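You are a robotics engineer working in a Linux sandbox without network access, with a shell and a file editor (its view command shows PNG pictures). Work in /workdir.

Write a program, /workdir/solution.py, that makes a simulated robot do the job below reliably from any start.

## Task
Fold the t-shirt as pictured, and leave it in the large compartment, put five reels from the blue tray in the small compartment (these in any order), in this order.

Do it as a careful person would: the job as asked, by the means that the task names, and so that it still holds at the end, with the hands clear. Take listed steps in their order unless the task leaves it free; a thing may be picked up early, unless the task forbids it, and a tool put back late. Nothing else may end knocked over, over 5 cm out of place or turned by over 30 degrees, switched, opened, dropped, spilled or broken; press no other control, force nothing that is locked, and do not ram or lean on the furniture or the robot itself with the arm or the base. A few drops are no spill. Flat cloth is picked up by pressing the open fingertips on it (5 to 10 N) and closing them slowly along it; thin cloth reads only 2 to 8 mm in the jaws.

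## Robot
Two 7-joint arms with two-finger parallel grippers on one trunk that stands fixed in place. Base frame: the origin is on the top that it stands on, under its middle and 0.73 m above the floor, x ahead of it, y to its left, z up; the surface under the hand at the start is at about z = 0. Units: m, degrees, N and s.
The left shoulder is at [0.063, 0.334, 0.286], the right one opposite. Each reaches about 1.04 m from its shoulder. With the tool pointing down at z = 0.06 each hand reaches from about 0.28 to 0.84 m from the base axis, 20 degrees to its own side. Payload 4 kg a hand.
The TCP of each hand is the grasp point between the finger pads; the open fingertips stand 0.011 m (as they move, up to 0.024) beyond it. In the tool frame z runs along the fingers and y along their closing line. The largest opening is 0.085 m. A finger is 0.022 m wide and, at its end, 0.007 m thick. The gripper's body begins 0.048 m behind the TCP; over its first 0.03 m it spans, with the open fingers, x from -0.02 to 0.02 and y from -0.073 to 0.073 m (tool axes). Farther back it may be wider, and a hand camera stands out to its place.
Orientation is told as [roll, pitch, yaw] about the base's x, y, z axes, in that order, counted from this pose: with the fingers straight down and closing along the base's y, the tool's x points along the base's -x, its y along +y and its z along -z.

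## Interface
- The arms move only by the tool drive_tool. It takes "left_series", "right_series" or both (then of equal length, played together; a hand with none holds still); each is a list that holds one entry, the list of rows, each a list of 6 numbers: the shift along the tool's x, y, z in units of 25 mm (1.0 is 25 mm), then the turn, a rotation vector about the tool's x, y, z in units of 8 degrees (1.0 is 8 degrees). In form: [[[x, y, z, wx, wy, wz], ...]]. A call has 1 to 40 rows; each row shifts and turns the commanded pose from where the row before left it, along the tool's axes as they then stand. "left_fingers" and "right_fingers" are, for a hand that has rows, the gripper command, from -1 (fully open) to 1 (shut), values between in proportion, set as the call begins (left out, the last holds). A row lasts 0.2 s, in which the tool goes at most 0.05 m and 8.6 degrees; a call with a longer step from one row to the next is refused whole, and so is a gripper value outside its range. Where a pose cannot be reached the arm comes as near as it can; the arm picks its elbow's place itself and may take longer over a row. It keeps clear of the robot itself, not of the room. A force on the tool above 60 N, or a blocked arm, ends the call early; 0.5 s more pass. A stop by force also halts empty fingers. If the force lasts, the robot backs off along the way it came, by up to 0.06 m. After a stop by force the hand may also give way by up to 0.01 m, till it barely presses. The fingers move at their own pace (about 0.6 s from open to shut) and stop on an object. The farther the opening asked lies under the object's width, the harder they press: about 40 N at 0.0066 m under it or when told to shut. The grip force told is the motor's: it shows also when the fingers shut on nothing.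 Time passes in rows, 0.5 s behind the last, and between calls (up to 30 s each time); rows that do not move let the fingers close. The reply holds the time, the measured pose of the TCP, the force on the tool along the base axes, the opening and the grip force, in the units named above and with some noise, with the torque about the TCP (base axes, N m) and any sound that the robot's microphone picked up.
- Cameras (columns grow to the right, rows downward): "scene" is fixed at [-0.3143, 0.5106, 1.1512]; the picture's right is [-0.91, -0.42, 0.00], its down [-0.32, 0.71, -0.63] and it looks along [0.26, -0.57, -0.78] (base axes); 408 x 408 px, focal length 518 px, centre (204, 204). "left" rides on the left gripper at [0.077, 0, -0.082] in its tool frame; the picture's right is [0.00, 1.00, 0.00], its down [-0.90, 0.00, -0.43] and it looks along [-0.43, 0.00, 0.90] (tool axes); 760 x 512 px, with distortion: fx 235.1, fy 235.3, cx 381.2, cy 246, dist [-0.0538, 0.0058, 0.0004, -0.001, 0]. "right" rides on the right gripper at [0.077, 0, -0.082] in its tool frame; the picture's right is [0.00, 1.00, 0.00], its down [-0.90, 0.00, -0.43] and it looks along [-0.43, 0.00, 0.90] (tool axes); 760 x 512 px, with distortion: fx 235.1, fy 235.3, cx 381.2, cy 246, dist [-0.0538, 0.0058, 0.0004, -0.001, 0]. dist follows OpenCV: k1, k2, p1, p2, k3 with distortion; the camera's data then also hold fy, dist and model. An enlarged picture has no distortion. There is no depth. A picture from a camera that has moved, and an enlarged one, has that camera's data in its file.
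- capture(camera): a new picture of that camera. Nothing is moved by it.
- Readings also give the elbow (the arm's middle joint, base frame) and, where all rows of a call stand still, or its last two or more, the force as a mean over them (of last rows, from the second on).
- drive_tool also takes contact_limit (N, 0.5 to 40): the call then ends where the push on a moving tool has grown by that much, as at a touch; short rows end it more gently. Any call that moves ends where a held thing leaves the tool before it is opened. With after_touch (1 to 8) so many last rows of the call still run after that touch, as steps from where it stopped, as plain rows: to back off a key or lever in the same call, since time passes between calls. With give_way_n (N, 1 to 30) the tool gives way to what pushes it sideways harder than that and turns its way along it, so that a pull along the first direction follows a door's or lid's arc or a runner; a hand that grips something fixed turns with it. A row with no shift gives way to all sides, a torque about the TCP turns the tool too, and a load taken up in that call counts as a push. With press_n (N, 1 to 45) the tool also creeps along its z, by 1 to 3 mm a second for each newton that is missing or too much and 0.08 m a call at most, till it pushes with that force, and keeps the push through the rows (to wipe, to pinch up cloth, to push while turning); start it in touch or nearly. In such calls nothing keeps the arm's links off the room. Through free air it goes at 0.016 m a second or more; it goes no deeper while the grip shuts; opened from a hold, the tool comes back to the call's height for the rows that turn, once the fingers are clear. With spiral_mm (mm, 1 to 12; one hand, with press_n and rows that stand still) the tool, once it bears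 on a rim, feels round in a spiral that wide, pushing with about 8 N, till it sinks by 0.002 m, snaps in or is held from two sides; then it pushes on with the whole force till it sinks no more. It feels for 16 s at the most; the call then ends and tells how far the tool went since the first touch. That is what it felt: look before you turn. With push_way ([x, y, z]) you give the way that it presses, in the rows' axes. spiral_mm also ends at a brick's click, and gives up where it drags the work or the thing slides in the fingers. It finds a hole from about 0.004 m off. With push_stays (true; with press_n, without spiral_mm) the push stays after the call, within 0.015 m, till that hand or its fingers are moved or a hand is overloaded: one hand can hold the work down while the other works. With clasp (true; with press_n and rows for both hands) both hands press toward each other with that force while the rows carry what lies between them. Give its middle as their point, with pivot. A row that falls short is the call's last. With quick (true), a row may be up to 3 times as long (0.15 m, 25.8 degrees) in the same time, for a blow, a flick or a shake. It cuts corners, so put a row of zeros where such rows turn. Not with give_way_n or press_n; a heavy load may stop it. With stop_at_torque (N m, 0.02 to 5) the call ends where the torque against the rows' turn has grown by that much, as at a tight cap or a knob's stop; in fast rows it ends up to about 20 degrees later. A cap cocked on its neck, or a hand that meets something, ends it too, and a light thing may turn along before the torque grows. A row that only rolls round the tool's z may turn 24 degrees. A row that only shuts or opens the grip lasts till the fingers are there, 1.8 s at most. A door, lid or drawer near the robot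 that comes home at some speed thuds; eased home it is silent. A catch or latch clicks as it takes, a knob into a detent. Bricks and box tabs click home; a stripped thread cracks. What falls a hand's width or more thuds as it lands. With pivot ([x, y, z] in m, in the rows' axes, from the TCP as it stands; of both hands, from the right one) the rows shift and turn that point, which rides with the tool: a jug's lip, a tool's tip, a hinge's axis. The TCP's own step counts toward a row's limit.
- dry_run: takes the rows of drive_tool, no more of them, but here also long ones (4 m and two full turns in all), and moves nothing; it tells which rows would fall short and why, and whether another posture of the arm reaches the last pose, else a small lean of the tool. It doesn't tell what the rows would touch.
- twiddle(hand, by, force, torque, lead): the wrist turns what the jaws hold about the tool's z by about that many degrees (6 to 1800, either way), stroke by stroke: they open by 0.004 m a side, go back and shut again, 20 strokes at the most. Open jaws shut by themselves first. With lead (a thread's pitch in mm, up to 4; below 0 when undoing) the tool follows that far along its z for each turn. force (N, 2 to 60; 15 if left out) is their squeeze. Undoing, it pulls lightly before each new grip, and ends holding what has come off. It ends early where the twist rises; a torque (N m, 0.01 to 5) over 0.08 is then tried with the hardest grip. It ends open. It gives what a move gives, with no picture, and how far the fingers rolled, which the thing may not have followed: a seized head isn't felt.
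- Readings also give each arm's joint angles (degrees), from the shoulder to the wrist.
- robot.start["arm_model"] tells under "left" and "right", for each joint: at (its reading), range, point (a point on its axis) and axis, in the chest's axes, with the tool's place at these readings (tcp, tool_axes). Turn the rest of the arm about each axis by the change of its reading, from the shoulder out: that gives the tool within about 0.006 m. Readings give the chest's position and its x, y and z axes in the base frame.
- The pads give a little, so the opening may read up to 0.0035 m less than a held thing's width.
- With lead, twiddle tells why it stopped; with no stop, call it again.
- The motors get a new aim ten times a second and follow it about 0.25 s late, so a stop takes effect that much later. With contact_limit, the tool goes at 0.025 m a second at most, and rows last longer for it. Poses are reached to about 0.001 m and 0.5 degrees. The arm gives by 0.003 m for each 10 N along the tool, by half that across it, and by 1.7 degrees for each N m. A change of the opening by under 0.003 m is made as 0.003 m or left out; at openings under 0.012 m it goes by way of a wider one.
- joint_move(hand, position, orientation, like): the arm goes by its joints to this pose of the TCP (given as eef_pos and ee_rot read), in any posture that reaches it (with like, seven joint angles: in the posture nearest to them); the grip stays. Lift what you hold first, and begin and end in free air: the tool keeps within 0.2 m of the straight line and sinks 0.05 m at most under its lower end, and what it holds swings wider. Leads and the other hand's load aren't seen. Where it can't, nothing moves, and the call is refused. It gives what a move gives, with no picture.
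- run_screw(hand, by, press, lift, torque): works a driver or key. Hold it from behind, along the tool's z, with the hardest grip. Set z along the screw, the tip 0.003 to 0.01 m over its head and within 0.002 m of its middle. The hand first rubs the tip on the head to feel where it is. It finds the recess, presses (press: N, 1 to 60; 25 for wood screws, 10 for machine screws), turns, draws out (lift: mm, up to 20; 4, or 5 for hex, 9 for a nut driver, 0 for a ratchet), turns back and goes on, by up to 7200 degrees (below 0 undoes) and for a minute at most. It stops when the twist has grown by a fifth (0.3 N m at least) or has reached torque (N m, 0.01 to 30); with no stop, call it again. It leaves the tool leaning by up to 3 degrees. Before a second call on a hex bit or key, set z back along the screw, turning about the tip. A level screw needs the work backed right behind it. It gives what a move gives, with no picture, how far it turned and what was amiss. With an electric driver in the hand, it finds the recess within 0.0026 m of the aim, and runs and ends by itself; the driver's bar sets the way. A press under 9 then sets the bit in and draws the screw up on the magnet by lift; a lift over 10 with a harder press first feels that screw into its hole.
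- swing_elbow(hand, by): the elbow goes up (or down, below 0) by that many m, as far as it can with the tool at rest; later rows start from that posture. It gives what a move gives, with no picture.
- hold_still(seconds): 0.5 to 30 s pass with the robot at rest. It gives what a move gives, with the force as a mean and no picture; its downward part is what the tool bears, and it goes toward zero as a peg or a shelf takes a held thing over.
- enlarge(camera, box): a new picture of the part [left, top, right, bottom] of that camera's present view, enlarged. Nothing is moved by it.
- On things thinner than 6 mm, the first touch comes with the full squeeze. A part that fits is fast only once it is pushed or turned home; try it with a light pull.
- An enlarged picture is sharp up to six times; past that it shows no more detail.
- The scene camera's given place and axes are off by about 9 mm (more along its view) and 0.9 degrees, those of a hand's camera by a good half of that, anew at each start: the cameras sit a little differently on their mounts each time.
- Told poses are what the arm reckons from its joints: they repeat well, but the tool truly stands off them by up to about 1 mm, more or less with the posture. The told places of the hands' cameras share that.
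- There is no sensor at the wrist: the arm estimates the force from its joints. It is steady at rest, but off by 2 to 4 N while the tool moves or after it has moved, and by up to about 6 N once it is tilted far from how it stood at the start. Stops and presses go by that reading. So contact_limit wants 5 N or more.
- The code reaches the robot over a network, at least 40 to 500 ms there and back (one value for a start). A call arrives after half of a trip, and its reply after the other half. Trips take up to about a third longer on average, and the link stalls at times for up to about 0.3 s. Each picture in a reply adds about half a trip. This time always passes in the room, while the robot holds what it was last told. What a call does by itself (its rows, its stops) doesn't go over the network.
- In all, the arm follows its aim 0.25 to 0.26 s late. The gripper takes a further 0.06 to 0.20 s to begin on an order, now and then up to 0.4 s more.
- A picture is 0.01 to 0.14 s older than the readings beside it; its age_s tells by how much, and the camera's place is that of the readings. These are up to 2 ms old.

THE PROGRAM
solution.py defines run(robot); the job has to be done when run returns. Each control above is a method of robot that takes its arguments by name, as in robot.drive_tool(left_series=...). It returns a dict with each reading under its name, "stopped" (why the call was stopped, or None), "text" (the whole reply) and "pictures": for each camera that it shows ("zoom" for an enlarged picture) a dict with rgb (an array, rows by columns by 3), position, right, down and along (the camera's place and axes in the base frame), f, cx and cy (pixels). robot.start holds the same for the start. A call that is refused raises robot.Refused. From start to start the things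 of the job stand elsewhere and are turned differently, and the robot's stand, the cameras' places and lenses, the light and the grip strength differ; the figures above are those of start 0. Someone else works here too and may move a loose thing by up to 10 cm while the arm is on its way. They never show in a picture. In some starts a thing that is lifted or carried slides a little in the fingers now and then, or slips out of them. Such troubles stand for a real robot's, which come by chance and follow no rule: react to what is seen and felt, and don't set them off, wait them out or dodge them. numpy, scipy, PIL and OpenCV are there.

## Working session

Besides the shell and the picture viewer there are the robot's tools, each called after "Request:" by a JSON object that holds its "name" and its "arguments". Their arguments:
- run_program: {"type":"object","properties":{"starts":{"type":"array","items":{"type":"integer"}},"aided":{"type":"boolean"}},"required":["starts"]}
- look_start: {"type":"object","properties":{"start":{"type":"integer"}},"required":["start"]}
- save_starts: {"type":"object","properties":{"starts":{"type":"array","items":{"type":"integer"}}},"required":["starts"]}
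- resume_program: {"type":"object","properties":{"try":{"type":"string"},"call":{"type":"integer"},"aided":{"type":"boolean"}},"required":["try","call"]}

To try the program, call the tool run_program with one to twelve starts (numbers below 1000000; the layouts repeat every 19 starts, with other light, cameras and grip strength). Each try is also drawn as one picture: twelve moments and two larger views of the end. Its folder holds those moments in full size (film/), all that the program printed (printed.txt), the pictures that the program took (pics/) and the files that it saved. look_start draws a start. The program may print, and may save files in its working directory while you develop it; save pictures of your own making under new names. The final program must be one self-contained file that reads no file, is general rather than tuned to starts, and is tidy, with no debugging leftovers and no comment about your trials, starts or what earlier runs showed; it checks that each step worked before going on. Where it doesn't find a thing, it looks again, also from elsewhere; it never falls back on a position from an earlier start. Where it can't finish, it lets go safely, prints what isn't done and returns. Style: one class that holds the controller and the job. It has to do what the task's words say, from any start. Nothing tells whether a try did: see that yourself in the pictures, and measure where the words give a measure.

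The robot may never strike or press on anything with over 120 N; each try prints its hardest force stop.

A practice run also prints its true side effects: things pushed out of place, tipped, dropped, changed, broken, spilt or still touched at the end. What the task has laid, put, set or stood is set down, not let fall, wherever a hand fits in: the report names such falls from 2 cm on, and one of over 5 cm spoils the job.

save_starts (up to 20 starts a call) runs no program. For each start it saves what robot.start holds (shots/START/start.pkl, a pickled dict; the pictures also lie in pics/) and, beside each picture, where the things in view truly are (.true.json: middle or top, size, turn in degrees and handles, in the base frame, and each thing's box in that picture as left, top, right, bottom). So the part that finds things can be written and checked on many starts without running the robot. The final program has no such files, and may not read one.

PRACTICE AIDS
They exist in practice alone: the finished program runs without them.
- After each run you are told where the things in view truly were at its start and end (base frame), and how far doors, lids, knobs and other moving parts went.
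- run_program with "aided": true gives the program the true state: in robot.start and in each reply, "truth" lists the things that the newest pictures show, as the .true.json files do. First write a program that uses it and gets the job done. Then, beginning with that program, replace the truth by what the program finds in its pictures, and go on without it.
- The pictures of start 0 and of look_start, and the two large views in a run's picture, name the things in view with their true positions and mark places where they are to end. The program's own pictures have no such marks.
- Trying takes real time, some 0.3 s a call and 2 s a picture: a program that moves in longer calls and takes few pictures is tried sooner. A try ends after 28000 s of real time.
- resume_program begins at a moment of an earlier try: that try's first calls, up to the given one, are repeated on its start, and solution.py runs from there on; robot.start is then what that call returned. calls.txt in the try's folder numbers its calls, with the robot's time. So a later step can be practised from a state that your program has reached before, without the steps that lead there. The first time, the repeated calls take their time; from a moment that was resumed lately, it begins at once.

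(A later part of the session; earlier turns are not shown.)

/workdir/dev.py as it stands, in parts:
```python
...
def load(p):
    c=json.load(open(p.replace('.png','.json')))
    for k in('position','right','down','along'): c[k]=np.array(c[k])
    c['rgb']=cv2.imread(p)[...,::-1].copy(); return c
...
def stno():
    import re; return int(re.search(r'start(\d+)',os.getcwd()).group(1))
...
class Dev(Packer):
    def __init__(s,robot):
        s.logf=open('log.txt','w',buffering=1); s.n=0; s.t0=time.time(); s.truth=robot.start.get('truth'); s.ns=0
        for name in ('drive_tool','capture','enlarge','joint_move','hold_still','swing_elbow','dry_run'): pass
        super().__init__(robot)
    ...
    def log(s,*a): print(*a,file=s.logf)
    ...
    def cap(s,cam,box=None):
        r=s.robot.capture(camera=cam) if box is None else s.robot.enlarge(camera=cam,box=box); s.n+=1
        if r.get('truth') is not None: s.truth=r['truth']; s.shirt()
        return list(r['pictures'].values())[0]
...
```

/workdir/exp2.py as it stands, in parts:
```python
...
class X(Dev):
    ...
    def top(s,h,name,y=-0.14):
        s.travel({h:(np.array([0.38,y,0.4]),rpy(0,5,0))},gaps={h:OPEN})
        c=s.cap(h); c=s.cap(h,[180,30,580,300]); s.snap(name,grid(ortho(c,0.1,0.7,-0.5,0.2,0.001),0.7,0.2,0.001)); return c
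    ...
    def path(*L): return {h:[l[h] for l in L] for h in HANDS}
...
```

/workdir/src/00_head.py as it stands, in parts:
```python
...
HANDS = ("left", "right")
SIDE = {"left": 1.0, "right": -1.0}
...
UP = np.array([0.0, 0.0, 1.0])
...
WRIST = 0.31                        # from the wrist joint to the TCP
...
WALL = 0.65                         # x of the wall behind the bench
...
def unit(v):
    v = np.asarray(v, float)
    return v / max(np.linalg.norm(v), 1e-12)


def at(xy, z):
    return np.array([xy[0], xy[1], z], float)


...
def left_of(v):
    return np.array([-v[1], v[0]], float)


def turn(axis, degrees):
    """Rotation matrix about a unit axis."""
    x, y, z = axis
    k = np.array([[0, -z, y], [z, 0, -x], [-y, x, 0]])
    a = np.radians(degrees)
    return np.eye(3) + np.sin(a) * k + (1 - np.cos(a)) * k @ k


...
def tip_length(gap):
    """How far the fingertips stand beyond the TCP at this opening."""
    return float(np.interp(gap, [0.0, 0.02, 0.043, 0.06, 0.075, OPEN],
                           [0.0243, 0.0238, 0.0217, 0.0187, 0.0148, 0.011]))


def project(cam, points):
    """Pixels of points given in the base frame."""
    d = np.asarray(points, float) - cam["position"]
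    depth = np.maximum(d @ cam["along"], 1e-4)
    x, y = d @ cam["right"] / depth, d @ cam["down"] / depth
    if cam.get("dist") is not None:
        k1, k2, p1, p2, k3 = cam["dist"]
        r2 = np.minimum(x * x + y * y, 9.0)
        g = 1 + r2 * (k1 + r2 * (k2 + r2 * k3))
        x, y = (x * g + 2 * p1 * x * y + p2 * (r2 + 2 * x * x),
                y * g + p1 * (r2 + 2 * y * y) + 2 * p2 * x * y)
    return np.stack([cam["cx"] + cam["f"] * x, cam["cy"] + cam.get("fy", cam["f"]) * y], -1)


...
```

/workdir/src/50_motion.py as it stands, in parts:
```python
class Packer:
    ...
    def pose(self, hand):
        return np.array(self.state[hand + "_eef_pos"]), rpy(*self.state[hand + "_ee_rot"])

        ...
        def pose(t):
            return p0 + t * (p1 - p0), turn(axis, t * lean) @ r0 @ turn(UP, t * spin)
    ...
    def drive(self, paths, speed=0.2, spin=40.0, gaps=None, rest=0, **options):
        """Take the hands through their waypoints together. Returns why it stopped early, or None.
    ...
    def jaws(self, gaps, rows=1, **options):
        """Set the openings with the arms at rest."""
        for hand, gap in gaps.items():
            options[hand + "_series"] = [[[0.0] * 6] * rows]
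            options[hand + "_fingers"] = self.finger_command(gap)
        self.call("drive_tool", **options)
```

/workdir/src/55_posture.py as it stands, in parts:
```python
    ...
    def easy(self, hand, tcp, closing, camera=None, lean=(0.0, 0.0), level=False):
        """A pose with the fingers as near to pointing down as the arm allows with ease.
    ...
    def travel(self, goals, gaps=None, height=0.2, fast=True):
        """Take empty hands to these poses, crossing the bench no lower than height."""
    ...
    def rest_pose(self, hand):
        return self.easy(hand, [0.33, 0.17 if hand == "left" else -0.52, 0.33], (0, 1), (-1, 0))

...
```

```bash
cd /workdir; cat src/50_motion.py src/55_posture.py dev.py
```

```text
class Packer:
    """The controller and the job."""

    def __init__(self, robot):
        self.robot = robot
        self.state = robot.start
        self.models = robot.start["arm_model"]
        self.chest = np.array(robot.start["chest position"])
        self.setup()

    # ------------------------------------------------------------ arm model

    def pose(self, hand):
        return np.array(self.state[hand + "_eef_pos"]), rpy(*self.state[hand + "_ee_rot"])

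    def gap(self, hand):
        return self.state[hand + "_finger_gap"]

    def base(self, hand):
        return np.array(self.models[hand]["point"][0][:2]) + self.chest[:2]

    def forward(self, hand, joints):
        """TCP, tool axes, and the points and axes of the joints."""
        model = self.models[hand]
        rot, shift = np.eye(3), self.chest.copy()
        points, axes = [], []
        for point, axis, zero, angle in zip(model["point"], model["axis"], model["at"], joints):
            points.append(rot @ point + shift)
            axes.append(rot @ axis)
            rot = rot @ turn(axis, angle - zero)
            shift = points[-1] - rot @ point
        return (rot @ model["tcp"] + shift, rot @ np.transpose(model["tool_axes"]),
                np.array(points), np.array(axes))

    def shortfall(self, hand, poses):
        """How far (m) the arm would stay off the worst of these poses, taken in turn."""
        joints = np.array(self.state[hand + "_joint angles"], float)
        low, high = np.transpose(self.models[hand]["range"]) + [[2.0], [-2.0]]
        worst = 0.0
        for position, rot in poses:
            for _ in range(6):
                tcp, axes, points, hinges = self.forward(hand, joints)
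                error = np.r_[position - tcp, 0.3 * rotvec(rot @ axes.T)]
                if np.linalg.norm(error) < 0.002:
                    break
                jac = np.vstack([np.cross(hinges, tcp - points).T, 0.3 * hinges.T])
                inverse = jac.T @ np.linalg.inv(jac @ jac.T + 3e-4 * np.eye(6))
                elbow_up = np.eye(7)[2] * np.radians(-0.15 * joints[2])
                step = inverse @ error + (np.eye(7) - inverse @ jac) @ elbow_up
                joints = np.clip(joints + np.clip(np.degrees(step), -25, 25), low, high)
            worst = max(worst, np.linalg.norm(error))
        return worst

    # ------------------------------------------------------------ motion

    @staticmethod
    def between(start, end, long_way=False):
        """A function 0..1 -> pose from start to end, with the length and the angle of that way."""
        (p0, r0), (p1, r1) = start, end
        axis = np.cross(r0[:, 2], r1[:, 2])
        lean = np.degrees(np.arctan2(np.linalg.norm(axis), r0[:, 2] @ r1[:, 2]))
        axis = unit(axis)
        rest = (turn(axis, lean) @ r0).T @ r1
        spin = np.degrees(np.arctan2(rest[1, 0], rest[0, 0]))
        if long_way:
            spin -= np.copysign(360, spin)

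        def pose(t):
            return p0 + t * (p1 - p0), turn(axis, t * lean) @ r0 @ turn(UP, t * spin)
        return pose, np.linalg.norm(p1 - p0), np.hypot(lean, spin)

    def best_way(self, hand, position, rot, either=True, via=()):
        """The waypoint for a pose with the least turn that the wrist allows, and its shortfall."""
        start = self.pose(hand)
        before = []
        for point in via:
            before.append((np.asarray(point, float), start[1]))
        start = before[-1] if before else start
        position = np.asarray(position, float)
        options = [(position, r, long_way) for long_way in (False, True)
                   for r in ([rot, rot @ turn(UP, 180)] if either else [rot])]
        ways = [self.between(start, option[:2], option[2]) for option in options]
        best = None
        for index in np.argsort([way[2] for way in ways]):
            pose, length, angle = ways[index]
            steps = int(max(length / 0.08, angle / 20)) + 1
            short = self.shortfall(hand, before + [pose(t) for t in np.linspace(0, 1, steps + 1)[1:]])
            if best is None or short < best[1] - 0.01:
                best = options[index], short
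            if short < 0.006:
                break
        return best

    def call(self, name, **arguments):
        try:
            self.state = getattr(self.robot, name)(**arguments)
        except self.robot.Refused as refusal:
            raise Failed(f"{name} was refused: {refusal}")
        return self.state

    def drive(self, paths, speed=0.2, spin=40.0, gaps=None, rest=0, **options):
        """Take the hands through their waypoints together. Returns why it stopped early, or None.

        A waypoint is a position, or (position, tool axes), or (position, tool axes, long way round).
        """
        legs = {}
        for hand, waypoints in paths.items():
            last, legs[hand] = self.pose(hand), []
            for waypoint in waypoints:
                if not isinstance(waypoint, tuple):
                    waypoint = (waypoint, last[1])
                end = (np.asarray(waypoint[0], float), waypoint[1])
                legs[hand].append(self.between(last, end, *waypoint[2:]))
                last = end
        times = {hand: np.array([max(length / speed, angle / spin, 1e-3) for _, length, angle in leg])
                 for hand, leg in legs.items()}
        if len({len(t) for t in times.values()}) == 1:
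            times = dict.fromkeys(times, np.max(list(times.values()), axis=0))
        count = int(np.ceil(max(t.sum() for t in times.values()) / 0.2))
        rows = {}
        for hand, leg in legs.items():
            ends = np.r_[0, np.cumsum(times[hand])]
            marks = np.interp(np.linspace(0, ends[-1], count + 1), ends, np.arange(len(ends)))
            poses = [leg[i][0](m - i) for m in marks for i in [min(int(m), len(leg) - 1)]]
            rows[hand] = [np.r_[r0.T @ (p1 - p0) / 0.025, np.degrees(rotvec(r0.T @ r1)) / 8].tolist()
                          for (p0, r0), (p1, r1) in zip(poses, poses[1:])] + [[0.0] * 6] * rest
        if speed > 0.24 or spin > 42:
            options["quick"] = True
        for hand, gap in (gaps or {}).items():
            options[hand + "_fingers"] = self.finger_command(gap)
        for first in range(0, count + rest, 40):
            series = {hand + "_series": [r[first:first + 40]] for hand, r in rows.items()}
            if self.call("drive_tool", **series, **options)["stopped"]:
                return self.state["stopped"]
        return None

    @staticmethod
    def finger_command(gap):
        return float(np.clip(1 - 2 * gap / OPEN, -1, 1))

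    def jaws(self, gaps, rows=1, **options):
        """Set the openings with the arms at rest."""
        for hand, gap in gaps.items():
            options[hand + "_series"] = [[[0.0] * 6] * rows]
            options[hand + "_fingers"] = self.finger_command(gap)
        self.call("drive_tool", **options)

    def strain(self, hand, tcp, along):
        """How far (m) the wrist lies outside its easy room, for fingers pointing these ways."""
        wrist = tcp - WRIST * along
        flat = wrist[..., :2] - self.base(hand)
        radius = np.linalg.norm(flat, axis=-1)
        rise = wrist[..., 2] - self.chest[2]
        span = np.hypot(radius, rise)
        bend = np.arccos(np.clip((span ** 2 + FOREARM ** 2 - UPPER_ARM ** 2) / (2 * span * FOREARM), -1, 1))
        slope = np.arctan2(rise, radius) - bend
        outward = np.sum(along[..., :2] * flat, axis=-1) / radius
        kink = np.degrees(np.arccos(np.clip(outward * np.cos(slope) + along[..., 2] * np.sin(slope), -1, 1)))
        excess = [0.22 - radius, 0.27 - span, span - 0.705, (kink - 108) / 200,
                  wrist[..., 0] - (WALL - 0.06), 0.14 - np.hypot(wrist[..., 0], wrist[..., 1])]
        return sum(np.maximum(e, 0) for e in excess)

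    def easy(self, hand, tcp, closing, camera=None, lean=(0.0, 0.0), level=False):
        """A pose with the fingers as near to pointing down as the arm allows with ease.

        closing is the level closing line, camera the side on which the camera should ride,
        lean the wanted level part of the fingers' way. With level, both tips stay equally high.
        """
        tcp, closing = np.asarray(tcp, float), unit(closing[:2])
        steps = np.arange(-0.9, 0.901, 0.03)
        across, lengthwise = np.meshgrid(steps, [0.0] if level else steps)
        flat = (across[..., None] * left_of(closing) + lengthwise[..., None] * closing).reshape(-1, 2)
        flat = flat[np.linalg.norm(flat, axis=1) < 0.95]
        along = np.c_[flat, -np.sqrt(1 - np.sum(flat ** 2, axis=1))]
        cost = np.sum((flat - lean) ** 2, axis=1) + 30 * self.strain(hand, tcp, along)
        rot = tool(along[np.argmin(cost)], at(closing, 0))
        if camera is None:
            camera = tcp[:2] - self.base(hand)
        if rot[:2, 0] @ np.asarray(camera)[:2] < 0:
            rot = rot @ turn(UP, 180)
        return tcp, rot

    def travel(self, goals, gaps=None, height=0.2, fast=True):
        """Take empty hands to these poses, crossing the bench no lower than height."""
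        paths = {}
        for hand, (position, rot) in goals.items():
            here = self.pose(hand)[0]
            via = [at(here, max(here[2], height))]
            over = at(position, max(position[2], height))
            paths[hand] = via + [self.best_way(hand, over, rot, False, via)[0], np.asarray(position, float)]
        stopped = self.drive(paths, *((0.36, 75.0) if fast else ()), gaps=gaps)
        if stopped:
            raise Failed(stopped)

    def off(self, hand, goal):
        """How far (m) the hand is from a pose, its turn counted at the length of the gripper."""
        position, rot = self.pose(hand)
        return np.linalg.norm(position - goal[0]) + 0.1 * np.linalg.norm(rotvec(rot.T @ goal[1]))

    def rest_pose(self, hand):
        return self.easy(hand, [0.33, 0.17 if hand == "left" else -0.52, 0.33], (0, 1), (-1, 0))

    def raise_elbow(self, hand):
        """Bring an elbow that has wandered to the side back over the arm."""
        joints = self.state[hand + "_joint angles"]
        if abs(joints[2]) < 45 and abs(joints[4]) < 100:
            return
        position, rot = self.pose(hand)
        swing = bearing(position[:2] - WRIST * rot[:2, 2] - self.base(hand))
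        roll = (swing - bearing(rot[:, 0]) + 180) % 360 - 180
        like = [-SIDE[hand] * swing, 20.0, 0.0, 85.0, 0.0, 75.0, SIDE[hand] * roll]
        angles = Rotation.from_matrix(rot @ DOWN).as_euler("xyz", degrees=True)
        self.call("joint_move", hand=hand, position=position.tolist(), orientation=angles.tolist(),
                  like=[float(np.clip(a, -174, 174)) for a in like])

import sys,os,time,glob,pickle,json
import numpy as np, cv2
def build(root='/workdir/src'):
    return ''.join(open(f).read() for f in sorted(glob.glob(root+'/*.py')))
exec(compile(build(),'built','exec'),globals())
def save(p,im): cv2.imwrite(p,np.ascontiguousarray(im[...,::-1] if im.ndim==3 else im))
def load(p):
    c=json.load(open(p.replace('.png','.json')))
    for k in('position','right','down','along'): c[k]=np.array(c[k])
    c['rgb']=cv2.imread(p)[...,::-1].copy(); return c
def ortho(c,x0=-0.1,x1=0.7,y0=-0.8,y1=0.45,res=0.002,z=0):
    X,Y=np.meshgrid(np.arange(x1,x0,-res),np.arange(y1,y0,-res),indexing='ij')
    uv=project(c,np.stack([X,Y,np.full_like(X,z)],-1)).astype(np.float32)
    return cv2.remap(c['rgb'],uv[...,0],uv[...,1],cv2.INTER_CUBIC)
def grid(im,x1=0.7,y1=0.45,res=0.002,step=0.1):
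    im=im.copy()
    for k in np.arange(-2,2,step):
        r=int(round((x1-k)/res)); c=int(round((y1-k)/res))
        if 0<=r<im.shape[0]: im[r,::6]=(0,0,255); cv2.putText(im,f'{k:.2f}',(2,r-2),0,0.35,(0,0,255),1)
        if 0<=c<im.shape[1]: im[::6,c]=(0,0,255); cv2.putText(im,f'{k:.2f}',(c+2,10),0,0.35,(0,0,255),1)
    return im
def stno():
    import re; return int(re.search(r'start(\d+)',os.getcwd()).group(1))
def truth0(name,st=None):
    st=stno() if st is None else st
    for c in('scene','left','right'):
        for t in json.load(open(f'/workdir/shots/{st%19}/pics/000_{c}.true.json'))['things']:
            if name in t['name']: return t
class Dev(Packer):
    def __init__(s,robot):
        s.logf=open('log.txt','w',buffering=1); s.n=0; s.t0=time.time(); s.truth=robot.start.get('truth'); s.ns=0
        for name in ('drive_tool','capture','enlarge','joint_move','hold_still','swing_elbow','dry_run'): pass
        super().__init__(robot)
    if not hasattr(Packer,'setup'):
        def setup(s): pass
    def log(s,*a): print(*a,file=s.logf)
    def call(s,name,**k):
        t=time.time(); t1=s.state['time']; r=super().call(name,**k); s.n+=1
        hs=[h for h in HANDS if h+'_series' in k or k.get('hand')==h]
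        for h in hs:
            s.log(f"#{s.n} [{r['time']:.1f} +{r['time']-t1:.1f} re{time.time()-t:.0f}] {h[0]} {np.round(r[h+'_eef_pos'],3).tolist()} {[int(round(a)) for a in r[h+'_ee_rot']]} F{r[h+'_wrist_force']} g{r[h+'_finger_gap']} {r[h+'_finger_force']:.0f} q{[int(a) for a in r[h+'_joint angles']]}".replace(', ',','), (r['stopped'] or '')[:60])
        ex=[l for l in r['text'].split('\n') if not l.startswith(('left','right','time','chest','stopped'))]
        if ex: s.log('   !!',ex)
        return r
    def cap(s,cam,box=None):
        r=s.robot.capture(camera=cam) if box is None else s.robot.enlarge(camera=cam,box=box); s.n+=1
        if r.get('truth') is not None: s.truth=r['truth']; s.shirt()
        return list(r['pictures'].values())[0]
    def shirt(s):
        for t in s.truth or []:
            if 'shirt' in t['name']: s.log(f'#{s.n}   shirt',str({k:v for k,v in t.items() if k not in('name','box','centre')}).replace(', ',',').replace("'",'')); return t
    def snap(s,name,im):
        s.ns+=1; save(f'd{s.ns:02d}_{name}.png',im)
```

```bash
cd /workdir; cat exp2.py; cat mont.py; ls runs/008_start0 runs/008_start0/pics; cat runs/008_start0/calls.txt
```

```text
import sys; sys.path.insert(0,'/workdir')
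from dev import *
class X(Dev):
    def leaf_pose(s,foot,yaw,up=0.10,beta=75):
        w=at(heading(yaw),0); back=at(left_of(heading(yaw)),0)
        slope=back*np.sin(np.radians(27))+UP*np.cos(np.radians(27)); n=np.cross(w,slope)
        z=w*np.sin(np.radians(beta))-slope*np.cos(np.radians(beta))
        R=tool(z,n)
        if R[2,0]<0: R=R@turn(UP,180)
        return at(foot,0)+slope*up+w*0.005,R
    def slide(s,h,foot,yaw,ys):
        best=max(((u,b) for u in (0.07,0.08,0.09,0.1,0.11) for b in (70,75,80,85,90)),key=lambda k:min(0.6-(lambda p,R:(p-0.37*R[:,2])[0])(*s.leaf_pose(foot,yaw,*k)),(lambda p,R:(p-0.31*R[:,2])[2])(*s.leaf_pose(foot,yaw,*k))-0.055,0.03)-1e-4*abs(k[1]-75)-0.01*abs(k[0]-0.1))
        s.log('grip',best)
        p,R=s.leaf_pose(foot,yaw,*best); pre=p-0.055*R[:,2]
        stand=np.array([min(pre[0]-0.04,0.42),pre[1],pre[2]+0.03])
        s.travel({h:(stand,R)},gaps={h:0.05},height=0.3); s.drive({h:[pre,p]},speed=0.12)
        s.jaws({h:0})
        b=s.leaf_pose([0.447,ys],-90,*best)
        s.drive({h:[s.leaf_pose([0.447,foot[1]-0.02],-90,*best),b]},speed=0.15,spin=20)
        s.jaws({h:0.05}); q=b[0]-0.06*b[1][:,2]; s.drive({h:[q,q+[-0.1,0.02,0.1]]})
    def park(s):
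        t=truth0('leaflet'); yaw=t['yaw']; w=heading(yaw); foot=np.array(t['centre'][:2])-0.21*w-0.0955*left_of(w)
        s.travel({h:s.rest_pose(h) for h in HANDS},height=0.35)
        s.slide('left',foot,yaw,-0.33); s.home('left')
        s.slide('right',np.array([0.447,-0.33]),-90,-0.74)
        s.travel({'right':s.easy('right',[0.38,-0.4,0.3],(0,1),(-1,0))}); s.raise_elbow('right')
    def home(s,*hs):
        s.travel({h:s.rest_pose(h) for h in hs})
        for h in hs: s.raise_elbow(h)
    def top(s,h,name,y=-0.14):
        s.travel({h:(np.array([0.38,y,0.4]),rpy(0,5,0))},gaps={h:OPEN})
        c=s.cap(h); c=s.cap(h,[180,30,580,300]); s.snap(name,grid(ortho(c,0.1,0.7,-0.5,0.2,0.001),0.7,0.2,0.001)); return c
    def pinch(s,P,gap,style=0):
        s.travel({h:(at(p,0.045),R) for h,(p,R) in P.items()},gaps={h:gap for h in P},height=0.12)
        z=tip_length(gap)
        if style==0:
            s.drive({h:[at(p,z*-R[2,2]+0.003)] for h,(p,R) in P.items()},speed=0.05)
            s.jaws({h:0 for h in P},press_n=6)
        else:
            s.drive({h:[at(p,z*-R[2,2]+0.000)] for h,(p,R) in P.items()},speed=0.05)
            s.drive({h:[at(p,0.0243*-R[2,2]+0.000)] for h,(p,R) in P.items()},speed=0.005,gaps={h:0 for h in P})
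def run(robot):
    s=X(robot); st=stno(); s.park()
    t=truth0('shirt'); k=np.array(t['own_corners'][2]); u=unit(np.array(t['centre'][:2])-k[:2]); g=k[:2]+0.012*u
    s.travel({'left':(at(g,0.04),rpy())},gaps={'left':0.04})
    s.drive({'left':[at(g,0.026)]},speed=0.05)
    s.jaws({'left':0},press_n=6)
    s.drive({'left':[at(g,0.2),(np.array([0.33,-0.12,0.4]),rpy(-20,0,0)),(np.array([0.33,-0.1,0.68]),rpy(-70,0,0))]},speed=0.23,gaps={'left':0})
    s.cap('left'); c=np.array(s.shirt()['own_corners'])
    R=tool([0.15,1,-0.15],[1,0,0]); g=c[3]+[0,0,0.015]
    wp,sh=s.best_way('right',g-0.16*R[:,2],R if R[2,0]>0 else R@turn(UP,180),False); s.log('short',sh)
    s.drive({'right':[wp]},speed=0.4,spin=80,gaps={'right':OPEN}); s.cap('right'); c=np.array(s.shirt()['own_corners']); g=c[3]+[0,0,0.012]
    s.drive({'right':[g]}); s.jaws({'right':0})
    yc=-0.14
    def both(x,half,z,closing=(1,0),lean=0.): return {h:s.easy(h,[x,yc+SIDE[h]*half,z],closing,(0,-SIDE[h]) if closing[0] else (-1,0),lean=(lean,0)) for h in HANDS}
    def path(*L): return {h:[l[h] for l in L] for h in HANDS}
    def S(x,z):
        d=both(x,0.22,z); d['left']=s.easy('left',d['left'][0],(0,1),(-1,0)); return d
    s.drive(path(S(0.33,0.42),S(0.22,0.36),S(0.25,0.26),S(0.46,0.08),S(0.54,0.04)))
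    s.jaws({'left':0.04,'right':0.04})
    s.home('left','right'); s.top('left','laid')
    c=np.array(s.shirt()['own_corners'][:2]); c=c[np.argsort(-c[:,1])]
    if abs(np.linalg.norm(c[0]-c[1])-0.32)>0.03: return
    v=[0,2,5,6,14,16,17,18].index(st)
    closing=(0,1) if v%2 else (1,0); gap=0.04 if v%4<2 else 0.03
    P={h:s.easy(h,c[i]+[0.012 if closing[0] else 0.016,-SIDE[h]*(0.016 if closing[0] else 0.012),0.024],closing,(0,-SIDE[h]) if closing[0] else (1,0),level=True) for i,h in enumerate(HANDS)}
    if closing[0]: P['right']=s.easy('right',P['right'][0],(0.6,-0.8),(0.8,0.6),level=True)
    s.pinch(P,gap,v//4)
    s.cap('left'); s.cap('right')
    def H(x,z): return {h:s.easy(h,[x,yc+SIDE[h]*0.143,z],P[h][1][:2,1],P[h][1][:2,0]) for h in HANDS}
    s.drive(path(H(0.3,0.15),H(0.42,0.49),H(0.59,0.46),H(0.59,0.42),H(0.52,0.35),H(0.26,0.1),H(0.19,0.035)),gaps={h:0 for h in HANDS})
    s.cap('left'); s.cap('right')
    s.jaws({h:0.04 for h in HANDS})
    s.home('left','right'); s.top('left','flat')
import sys,cv2,numpy as np,glob
def mont(files,out,cols=2,h=512):
    ims=[]
    for f in files:
        im=cv2.imread(f) if isinstance(f,str) else f
        im=cv2.resize(im,(int(im.shape[1]*h/im.shape[0]),h),interpolation=cv2.INTER_AREA if im.shape[0]>h else cv2.INTER_CUBIC)
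        if isinstance(f,str): cv2.putText(im,f.split('/')[-1][:-4],(3,14),0,0.5,(0,255,255),1)
        ims.append(im)
    rows=[np.hstack(ims[i:i+cols]) for i in range(0,len(ims),cols)]
    W=max(r.shape[1] for r in rows)
    cv2.imwrite(out,np.vstack([np.pad(r,((0,0),(0,W-r.shape[1]),(0,0))) for r in rows]))
if __name__=='__main__':
    mont(sys.argv[3:],'/workdir/w/m.png',int(sys.argv[1]),int(sys.argv[2]))
runs/008_start0:
calls.txt
d01_laid.png
d02_flat.png
film
film.png
log.txt
pics
printed.txt
solution.py

runs/008_start0/pics:
000_left.json
000_left.png
000_right.json
000_right.png
000_scene.json
000_scene.png
027_left.json
027_left.png
030_right.json
030_right.png
039_left.json
039_left.png
040_zoom.json
040_zoom.png
046_left.json
046_left.png
047_right.json
047_right.png
050_left.json
050_left.png
051_right.json
051_right.png
056_left.json
056_left.png
057_zoom.json
057_zoom.png
1 2.9 s drive_tool
2 6.7 s drive_tool
3 8.3 s drive_tool
4 9.5 s drive_tool
5 12.1 s drive_tool
6 13.3 s drive_tool
7 15.3 s drive_tool
8 18.0 s drive_tool
9 21.0 s drive_tool
10 22.9 s drive_tool
11 24.3 s drive_tool
12 27.7 s drive_tool
13 30.1 s drive_tool
14 32.0 s drive_tool
15 34.4 s drive_tool
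16 37.0 s drive_tool
17 38.0 s drive_tool
18 43.6 s drive_tool
19 48.1 s drive_tool
20 48.2 s capture
21 53.7 s drive_tool
22 53.8 s capture
23 55.4 s drive_tool
24 57.6 s drive_tool
25 64.2 s drive_tool
26 66.1 s drive_tool
27 71.0 s drive_tool
28 73.2 s drive_tool
29 73.3 s capture
30 73.4 s enlarge
31 78.3 s drive_tool
32 79.5 s drive_tool
33 85.1 s drive_tool
34 85.2 s capture
35 85.4 s capture
36 92.5 s drive_tool
37 92.6 s capture
38 92.8 s capture
39 94.8 s drive_tool
40 99.0 s drive_tool
41 101.2 s drive_tool
42 101.3 s capture
43 101.5 s enlarge
```

```bash
cd /workdir; python3 mont.py 2 600 runs/008_start0/d01_laid.png runs/008_start0/d02_flat.png; tail -20 runs/008_start0/log.txt; ls pics w | head -80
```

```text
#30   shirt {corners: [[0.262,0.005,0.002],[0.288,-0.311,0.011],[0.573,-0.364,0.015],[0.556,0.094,0.002]],top_z: 0.037,own_corners: [[0.288,-0.311,0.011],[0.262,0.005,0.002],[0.545,0.087,0.01],[0.548,-0.357,0.001]],lies_open: 0.71,neck: [0.472,-0.116,0.006]}
#31 [78.3 +5.1 re9] l [0.275,-0.011,0.045] [0,0,90] F[0.8,-0.7,0.7] g0.04 0 q[62,35,6,114,-7,29,39] 
#31 [78.3 +5.1 re9] r [0.3,-0.296,0.045] [0,-5,-144] F[0.2,0.3,0.8] g0.0405 0 q[-11,31,-29,138,42,25,-18] 
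#32 [79.5 +1.2 re13] l [0.274,-0.011,0.025] [0,0,90] F[0.1,-1.9,2.5] g0.04 0 q[62,38,6,115,-9,26,41] 
#32 [79.5 +1.2 re13] r [0.3,-0.295,0.026] [0,-5,-144] F[-1.7,0.3,1.5] g0.0405 1 q[-6,34,-23,138,47,20,-23] 
#33 [85.1 +5.6 re104] l [0.274,-0.012,0.026] [0,0,90] F[-0.3,-0.4,6.6] g0.0032 39 q[62,38,7,115,-9,26,40] 
#33 [85.1 +5.6 re104] r [0.3,-0.295,0.027] [0,-5,-143] F[-1.7,3.2,6.5] g0.0036 12 q[-7,34,-23,139,47,20,-22] 
#34   shirt {corners: [[0.275,0.01,0.001],[0.286,-0.306,0.008],[0.575,-0.356,0.014],[0.547,0.106,0.009]],top_z: 0.034,own_corners: [[0.286,-0.306,0.008],[0.274,0.003,0.003],[0.536,0.095,0.008],[0.55,-0.351,0.001]],lies_open: 0.68,neck: [0.462,-0.111,0.006]}
#35   shirt {corners: [[0.275,0.01,0.001],[0.286,-0.306,0.008],[0.575,-0.356,0.014],[0.547,0.106,0.009]],top_z: 0.034,own_corners: [[0.286,-0.306,0.008],[0.274,0.003,0.003],[0.536,0.095,0.008],[0.55,-0.351,0.001]],lies_open: 0.68,neck: [0.462,-0.111,0.006]}
#36 [92.5 +7.4 re112] l [0.189,0.004,0.033] [0,0,90] F[-1.2,-1.4,0.3] g0.0032 40 q[73,34,7,124,-10,22,32] 
#36 [92.5 +7.4 re112] r [0.19,-0.282,0.034] [-3,-25,-143] F[0.0,0.9,0.6] g0.0036 11 q[-1,42,-35,139,37,37,-31] 
#37   shirt {corners: [[0.19,0.025,0.007],[0.171,-0.298,0.012],[0.517,-0.329,0.008],[0.511,0.068,0.014]],top_z: 0.026,own_corners: [[0.171,-0.296,0.022],[0.189,0.018,0.01],[0.475,0.068,0.004],[0.497,-0.293,0.001]],lies_open: 0.93,neck: [0.586,-0.128,0.002]}
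#38   shirt {corners: [[0.19,0.025,0.007],[0.17,-0.298,0.013],[0.516,-0.329,0.008],[0.511,0.068,0.014]],top_z: 0.027,own_corners: [[0.171,-0.296,0.022],[0.189,0.018,0.01],[0.475,0.068,0.004],[0.497,-0.293,0.001]],lies_open: 0.93,neck: [0.586,-0.128,0.002]}
#39 [94.8 +2.3 re20] l [0.189,0.004,0.034] [0,0,90] F[0.2,-0.4,-0.1] g0.0405 0 q[73,34,7,124,-10,22,32] 
#39 [94.8 +2.3 re20] r [0.19,-0.282,0.034] [-3,-25,-143] F[-0.6,0.3,0.9] g0.0405 0 q[-1,42,-35,138,36,38,-31] 
#40 [99.0 +4.2 re14] l [0.33,0.171,0.329] [0,0,0] F[1.2,-0.3,0.4] g0.04 0 q[47,0,18,102,0,77,150] 
#40 [99.0 +4.2 re14] r [0.329,-0.522,0.33] [0,0,0] F[0.0,1.7,1.0] g0.0405 0 q[-53,3,-18,98,0,77,-145] 
#41 [101.2 +2.2 re4] l [0.38,-0.141,0.398] [0,5,0] F[0.4,0.2,0.5] g0.0853 0 q[55,44,11,22,-12,116,126] 
#42   shirt {corners: [[0.166,0.017,0.003],[0.17,-0.297,0.014],[0.517,-0.329,0.008],[0.512,0.068,0.013]],top_z: 0.024,own_corners: [[0.17,-0.297,0.014],[0.166,0.017,0.003],[0.475,0.068,0.004],[0.497,-0.293,0.001]],lies_open: 0.96,neck: [0.586,-0.128,0.002]}
#43   shirt {corners: [[0.166,0.017,0.003],[0.17,-0.297,0.014],[0.517,-0.329,0.008],[0.512,0.068,0.013]],top_z: 0.024,own_corners: [[0.17,-0.297,0.014],[0.166,0.017,0.003],[0.475,0.068,0.004],[0.497,-0.293,0.001]],lies_open: 0.96,neck: [0.586,-0.128,0.002]}
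pics:

w:
col.py
leaf.py
m.png
o.png
o19.py
scenes0.png
scenes1.png
```

View /workdir/w/m.png

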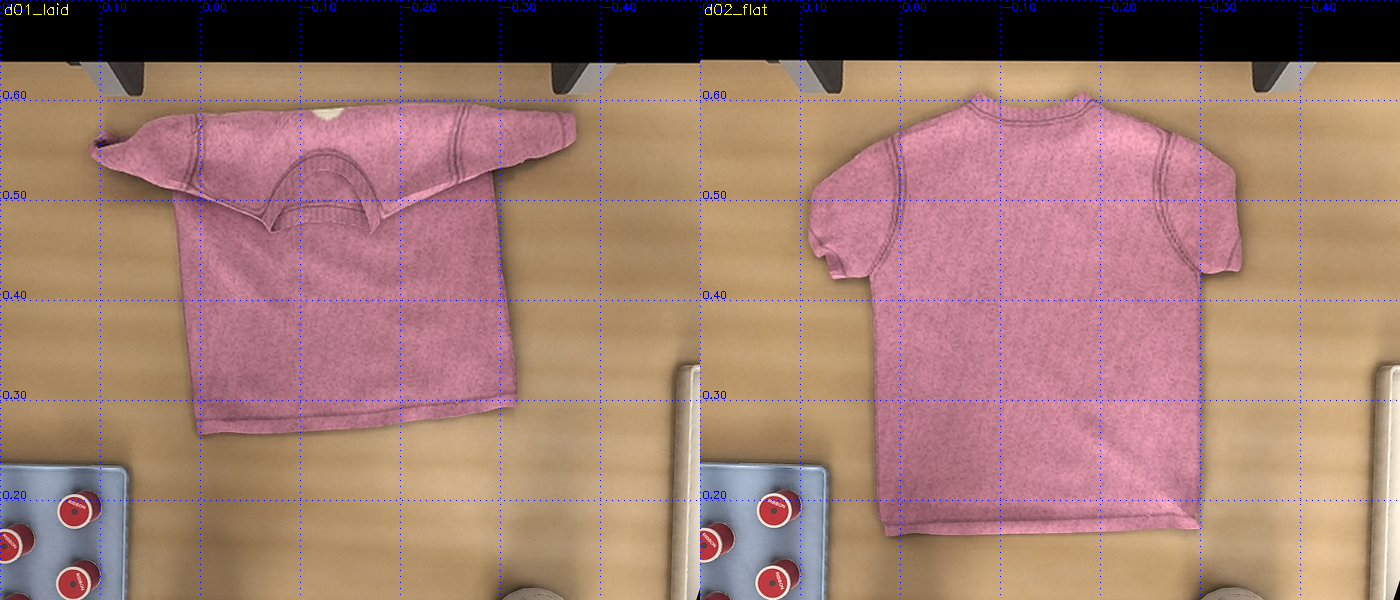

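View /workdir/runs/008_start0/film.png

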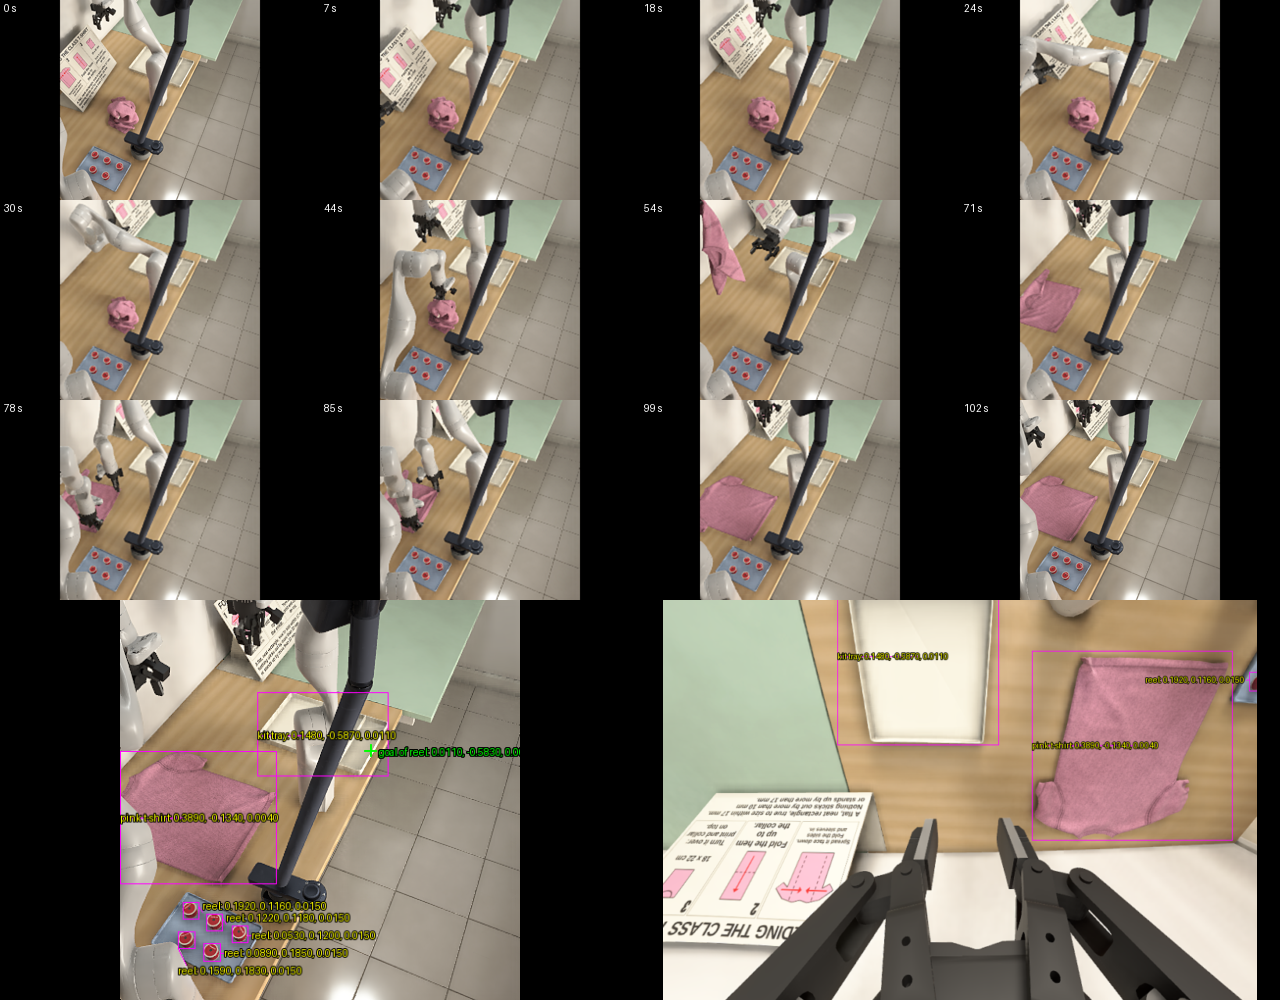

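```bash
cd /workdir; python3 - <<'E'
import re
p='src/55_posture.py'; s=open(p).read()
s=s.replace("0.27 - span","0.258 - span")
s=s.replace("""        if rot[:2, 0] @ np.asarray(camera)[:2] < 0:
            rot = rot @ turn(UP, 180)
        return tcp, rot
""","""        if rot[:2, 0] @ np.asarray(camera)[:2] < 0:
            rot = rot @ turn(UP, 180)
        if wall_room(tcp, rot) < min(0.0, wall_room(tcp, rot @ turn(UP, 180))):
            rot = rot @ turn(UP, 180)
        return tcp, rot
""")
open(p,'w').write(s)
p='src/00_head.py'; s=open(p).read()
s=s.replace('''def project(cam''','''def wall_room(tcp, rot):
    """Room (m) left between the wall and the gripper with its camera."""
    parts = [([0.077, 0, -0.082], 0.04), ([0, 0.05, -0.06], 0.028), ([0, -0.05, -0.06], 0.028),
             ([0, 0, -WRIST], 0.055)]
    return min(WALL - (tcp + rot @ centre)[0] - radius for centre, radius in parts)


def project(cam''')
open(p,'w').write(s)
p='dev.py'; s=open(p).read()
s=s.replace("        super().__init__(robot)","""        if 'arm_model' not in robot.start:
            s.log('keys',list(robot.start)); z=pickle.load(open(f'/workdir/shots/{stno()%19}/start.pkl','rb')); robot.start['arm_model']=z['arm_model']
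        super().__init__(robot)""")
s=s.replace("def stno():","def runno():\n    import re; return int(re.search(r'runs/(\\d+)',os.getcwd()).group(1))\ndef stno():")
open(p,'w').write(s)
E
cat > exp3.py <<'E'
import sys; sys.path.insert(0,'/workdir')
from dev import *
from exp2 import X
class Y(X):
    def pin(s,P,gap=0.036,press=False,dz=-0.0005):
        s.travel({h:(at(p,0.05),R) for h,(p,R) in P.items()},gaps={h:gap for h in P},height=0.1)
        def low(p,R,g): return at(p,tip_length(g)*-R[2,2]+0.011*abs(R[2,0])*0.7)
        if press:
            s.drive({h:[low(p,R,gap)+[0,0,0.003]] for h,(p,R) in P.items()},speed=0.05)
            s.jaws({h:0 for h in P},press_n=6)
        else:
            s.drive({h:[low(p,R,gap)+[0,0,dz]] for h,(p,R) in P.items()},speed=0.05)
            s.drive({h:[low(p,R,0)+[0,0,dz]] for h,(p,R) in P.items()},speed=0.005,gaps={h:0 for h in P},rest=2)
    def tippose(s,h,xy,z,closing,camera,lean=(0,0),level=True):
        p,R=s.easy(h,at(xy,z+0.024),closing,camera,lean,level); return at(xy,z)-0.024*R[:,2],R
    def look(s,name,h='left'):
        o='right' if h=='left' else 'left'
        s.drive({k:[s.pose(k)[0]+[0,0,0.07]] for k in HANDS})
        s.travel({o:s.rest_pose(o),h:s.rest_pose(h)}); c=s.top(h,name); return c
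def run(robot):
    s=Y(robot); v=runno()%2; s.log('variant',v)
    O=np.array([0.168,-0.14]); ev=unit([0.586-0.168,-0.128+0.14]); eu=left_of(ev)
    W=lambda u,w: O+u*eu+w*ev
    # untuck
    s.travel({'left':s.rest_pose('left')})
    P={h:s.tippose(h,W(SIDE[h]*0.16,0.32),0,(1,0),(0,SIDE[h])) for h in HANDS}
    s.pin(P,press=(v==1))
    def lifted(h,z,du,ang): return (at(W(SIDE[h]*(0.16+du),0.32),z),turn([1,0,0],SIDE[h]*ang)@P[h][1])
    s.drive({h:[lifted(h,0.10,-0.015,20)] for h in HANDS},gaps={h:0 for h in HANDS}); s.cap('left'); s.cap('right')
    s.drive({h:[lifted(h,0.05,0.003,25),lifted(h,0.03,0,10)] for h in HANDS},speed=0.1)
    s.jaws({h:0.04 for h in HANDS}); s.look('untucked')
E
cp exp3.py solution.py
```

```text
(no output)
```

Request:
{"name": "resume_program", "arguments": {"try": "008_start0", "call": 43, "aided": true}}

```text
start 0: the program ran to its end; ended at 136 s after 14 calls; force stops 0; side effects: none; picture: runs/009_start0/film.png
truly, at the start (base frame, m): pink t-shirt middle [0.192, -0.151, 0.032], its own corners (two of the hem, then the upper outer ends) [[0.113, -0.155, 0.001], [0.185, -0.146, 0.001], [0.241, -0.249, 0.001], [0.137, -0.074, 0.001]], the middle of its top edge [0.276, -0.173, 0.005], 21% lying open; reel middle [0.089, 0.185, 0.015], turned 173.0 degrees; small compartment top [0.011, -0.583, 0.004], turned -92.0 degrees; reel middle [0.053, 0.12, 0.015], turned 148.0 degrees; reel middle [0.159, 0.183, 0.015], turned -137.0 degrees; reel middle [0.192, 0.116, 0.015], turned -112.0 degrees; reel middle [0.122, 0.118, 0.015], turned -162.0 degrees; folding leaflet middle [0.509, -0.284, 0.133], turned -86.0 degrees; kit tray middle [0.148, -0.587, 0.011], turned -92.0 degrees
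truly, at the end (base frame, m): large compartment top [0.187, -0.588, 0.004], turned -92.0 degrees; pink t-shirt middle [0.4, -0.138, 0.006], its own corners (two of the hem, then the upper outer ends) [[0.183, -0.295, 0.012], [0.188, 0.021, 0.002], [0.482, 0.078, 0.009], [0.493, -0.308, 0.001]], the middle of its top edge [0.567, -0.136, 0.002], 87% lying open; reel middle [0.089, 0.185, 0.015], turned 173.0 degrees; small compartment top [0.011, -0.583, 0.004], turned -92.0 degrees; reel middle [0.053, 0.12, 0.015], turned 148.0 degrees; reel middle [0.159, 0.183, 0.015], turned -137.0 degrees; reel middle [0.192, 0.116, 0.015], turned -112.0 degrees; reel middle [0.122, 0.118, 0.015], turned -162.0 degrees; kit tray middle [0.148, -0.587, 0.011], turned -92.0 degrees
```

```bash
cd /workdir; ls runs | tail -3; cat runs/009*/log.txt
```

```text
008_start5
008_start6
009_start0
variant 1
#1 [103.9 +2.4 re3] l [0.329,0.17,0.33] [0,0,0] F[1.0,-1.5,1.5] g0.0853 0 q[45,0,15,101,0,77,149] 
#2 [108.9 +5.0 re5] l [0.483,0.029,0.05] [0,0,-90] F[-0.2,-0.3,0.5] g0.0364 0 q[68,58,61,91,-56,64,-82] 
#2 [108.9 +5.0 re5] r [0.493,-0.291,0.049] [0,0,90] F[-1.0,1.8,0.4] g0.0364 0 q[-13,41,-26,106,28,38,-120] 
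#3 [110.1 +1.2 re5] l [0.483,0.03,0.026] [0,0,-90] F[1.0,-1.0,1.8] g0.0364 0 q[67,60,59,92,-58,62,-81] 
#3 [110.1 +1.2 re5] r [0.493,-0.291,0.027] [0,0,90] F[-1.9,0.9,4.2] g0.0364 0 q[-11,43,-24,107,29,35,-122] 
#4 [115.7 +5.6 re50] l [0.484,0.029,0.026] [0,0,-90] F[1.4,-1.7,4.8] g0.0032 35 q[67,60,59,92,-58,62,-81] 
#4 [115.7 +5.6 re50] r [0.492,-0.291,0.028] [0,0,90] F[-2.6,1.2,6.0] g0.0076 7 q[-11,43,-24,108,29,34,-122] 
#5 [116.9 +1.2 re15] l [0.483,0.021,0.067] [0,12,-90] F[-0.4,0.3,0.3] g0.0032 35 q[72,62,64,81,-45,72,-96] stopped in row 3 (left hand): the arm was blocked (arm near 
#5 [116.9 +1.2 re15] r [0.492,-0.282,0.068] [0,11,90] F[-1.7,1.7,0.7] g0.0071 5 q[2,39,-17,104,31,46,-129] stopped in row 3 (left hand): the arm was blocked (arm near 
   !! ['stops so far: 1']
#6   shirt {corners: [[0.186,0.021,0.002],[0.183,-0.295,0.012],[0.505,-0.324,0.05],[0.49,0.08,0.059]],top_z: 0.067,own_corners: [[0.183,-0.295,0.012],[0.186,0.021,0.002],[0.478,0.07,0.047],[0.492,-0.291,0.042]],lies_open: 0.84,neck: [0.565,-0.13,0.002]}
#7   shirt {corners: [[0.186,0.021,0.002],[0.183,-0.295,0.012],[0.505,-0.324,0.05],[0.49,0.08,0.059]],top_z: 0.067,own_corners: [[0.183,-0.295,0.012],[0.186,0.021,0.002],[0.478,0.07,0.047],[0.492,-0.291,0.042]],lies_open: 0.84,neck: [0.565,-0.13,0.002]}
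#8 [121.6 +4.7 re35] l [0.483,0.028,0.057] [0,19,-90] F[1.4,-0.8,1.7] g0.0032 35 q[72,67,65,76,-41,76,-100] 
#8 [121.6 +4.7 re35] r [0.493,-0.294,0.048] [0,24,90] F[-2.5,1.1,0.5] g0.0071 5 q[-18,72,-75,101,79,96,-169] 
   !! ['stops so far: 1']
#9 [122.8 +1.2 re6] l [0.483,0.028,0.057] [0,19,-90] F[1.8,0.4,1.7] g0.0405 0 q[72,67,65,76,-41,76,-100] 
#9 [122.8 +1.2 re6] r [0.492,-0.295,0.049] [0,24,90] F[-1.6,0.2,0.5] g0.0405 0 q[-18,72,-75,101,79,96,-169] 
   !! ['stops so far: 1']
#10 [124.2 +1.4 re2] l [0.483,0.028,0.127] [0,19,-90] F[1.3,0.5,0.7] g0.0405 0 q[71,58,61,73,-31,80,-105] 
#10 [124.2 +1.4 re2] r [0.492,-0.294,0.119] [0,24,90] F[-3.1,-0.4,-0.5] g0.0405 0 q[-18,61,-74,99,70,95,-163] 
   !! ['stops so far: 1']
#11 [132.4 +8.2 re9] l [0.33,0.17,0.33] [0,0,0] F[0.1,-0.5,0.1] g0.0405 0 q[-32,38,-107,99,36,93,102] 
#11 [132.4 +8.2 re9] r [0.331,-0.519,0.33] [0,0,0] F[-1.2,1.8,0.7] g0.0405 0 q[-89,9,-63,97,8,78,-154] 
   !! ['stops so far: 1']
#12 [135.5 +3.1 re4] l [0.378,-0.141,0.401] [0,5,0] F[2.4,-1.3,1.0] g0.0853 0 q[45,48,-49,22,34,117,114] 
   !! ['stops so far: 1']
#13   shirt {corners: [[0.188,0.021,0.002],[0.183,-0.295,0.012],[0.516,-0.339,0.006],[0.498,0.088,0.014]],top_z: 0.035,own_corners: [[0.183,-0.295,0.012],[0.188,0.021,0.002],[0.482,0.078,0.009],[0.493,-0.308,0.001]],lies_open: 0.87,neck: [0.567,-0.136,0.002]}
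#14   shirt {corners: [[0.188,0.021,0.002],[0.183,-0.295,0.012],[0.516,-0.339,0.006],[0.498,0.088,0.014]],top_z: 0.035,own_corners: [[0.183,-0.295,0.012],[0.188,0.021,0.002],[0.482,0.078,0.009],[0.493,-0.308,0.001]],lies_open: 0.87,neck: [0.567,-0.136,0.002]}
```

```bash
cd /workdir; ls runs/009_start0/pics; python3 mont.py 2 512 runs/009_start0/d01*.png $(ls runs/009_start0/pics/*_left.png | tail -2 | head -1) $(ls runs/009_start0/pics/*_right.png | tail -1); grep -n "blocked" -r runs/009_start0/*.txt | head -3
```

```text
058_zoom.json
058_zoom.png
066_left.json
066_left.png
067_right.json
067_right.png
075_left.json
075_left.png
076_zoom.json
076_zoom.png
runs/009_start0/log.txt:9:#5 [116.9 +1.2 re15] l [0.483,0.021,0.067] [0,12,-90] F[-0.4,0.3,0.3] g0.0032 35 q[72,62,64,81,-45,72,-96] stopped in row 3 (left hand): the arm was blocked (arm near 
runs/009_start0/log.txt:10:#5 [116.9 +1.2 re15] r [0.492,-0.282,0.068] [0,11,90] F[-1.7,1.7,0.7] g0.0071 5 q[2,39,-17,104,31,46,-129] stopped in row 3 (left hand): the arm was blocked (arm near 
```

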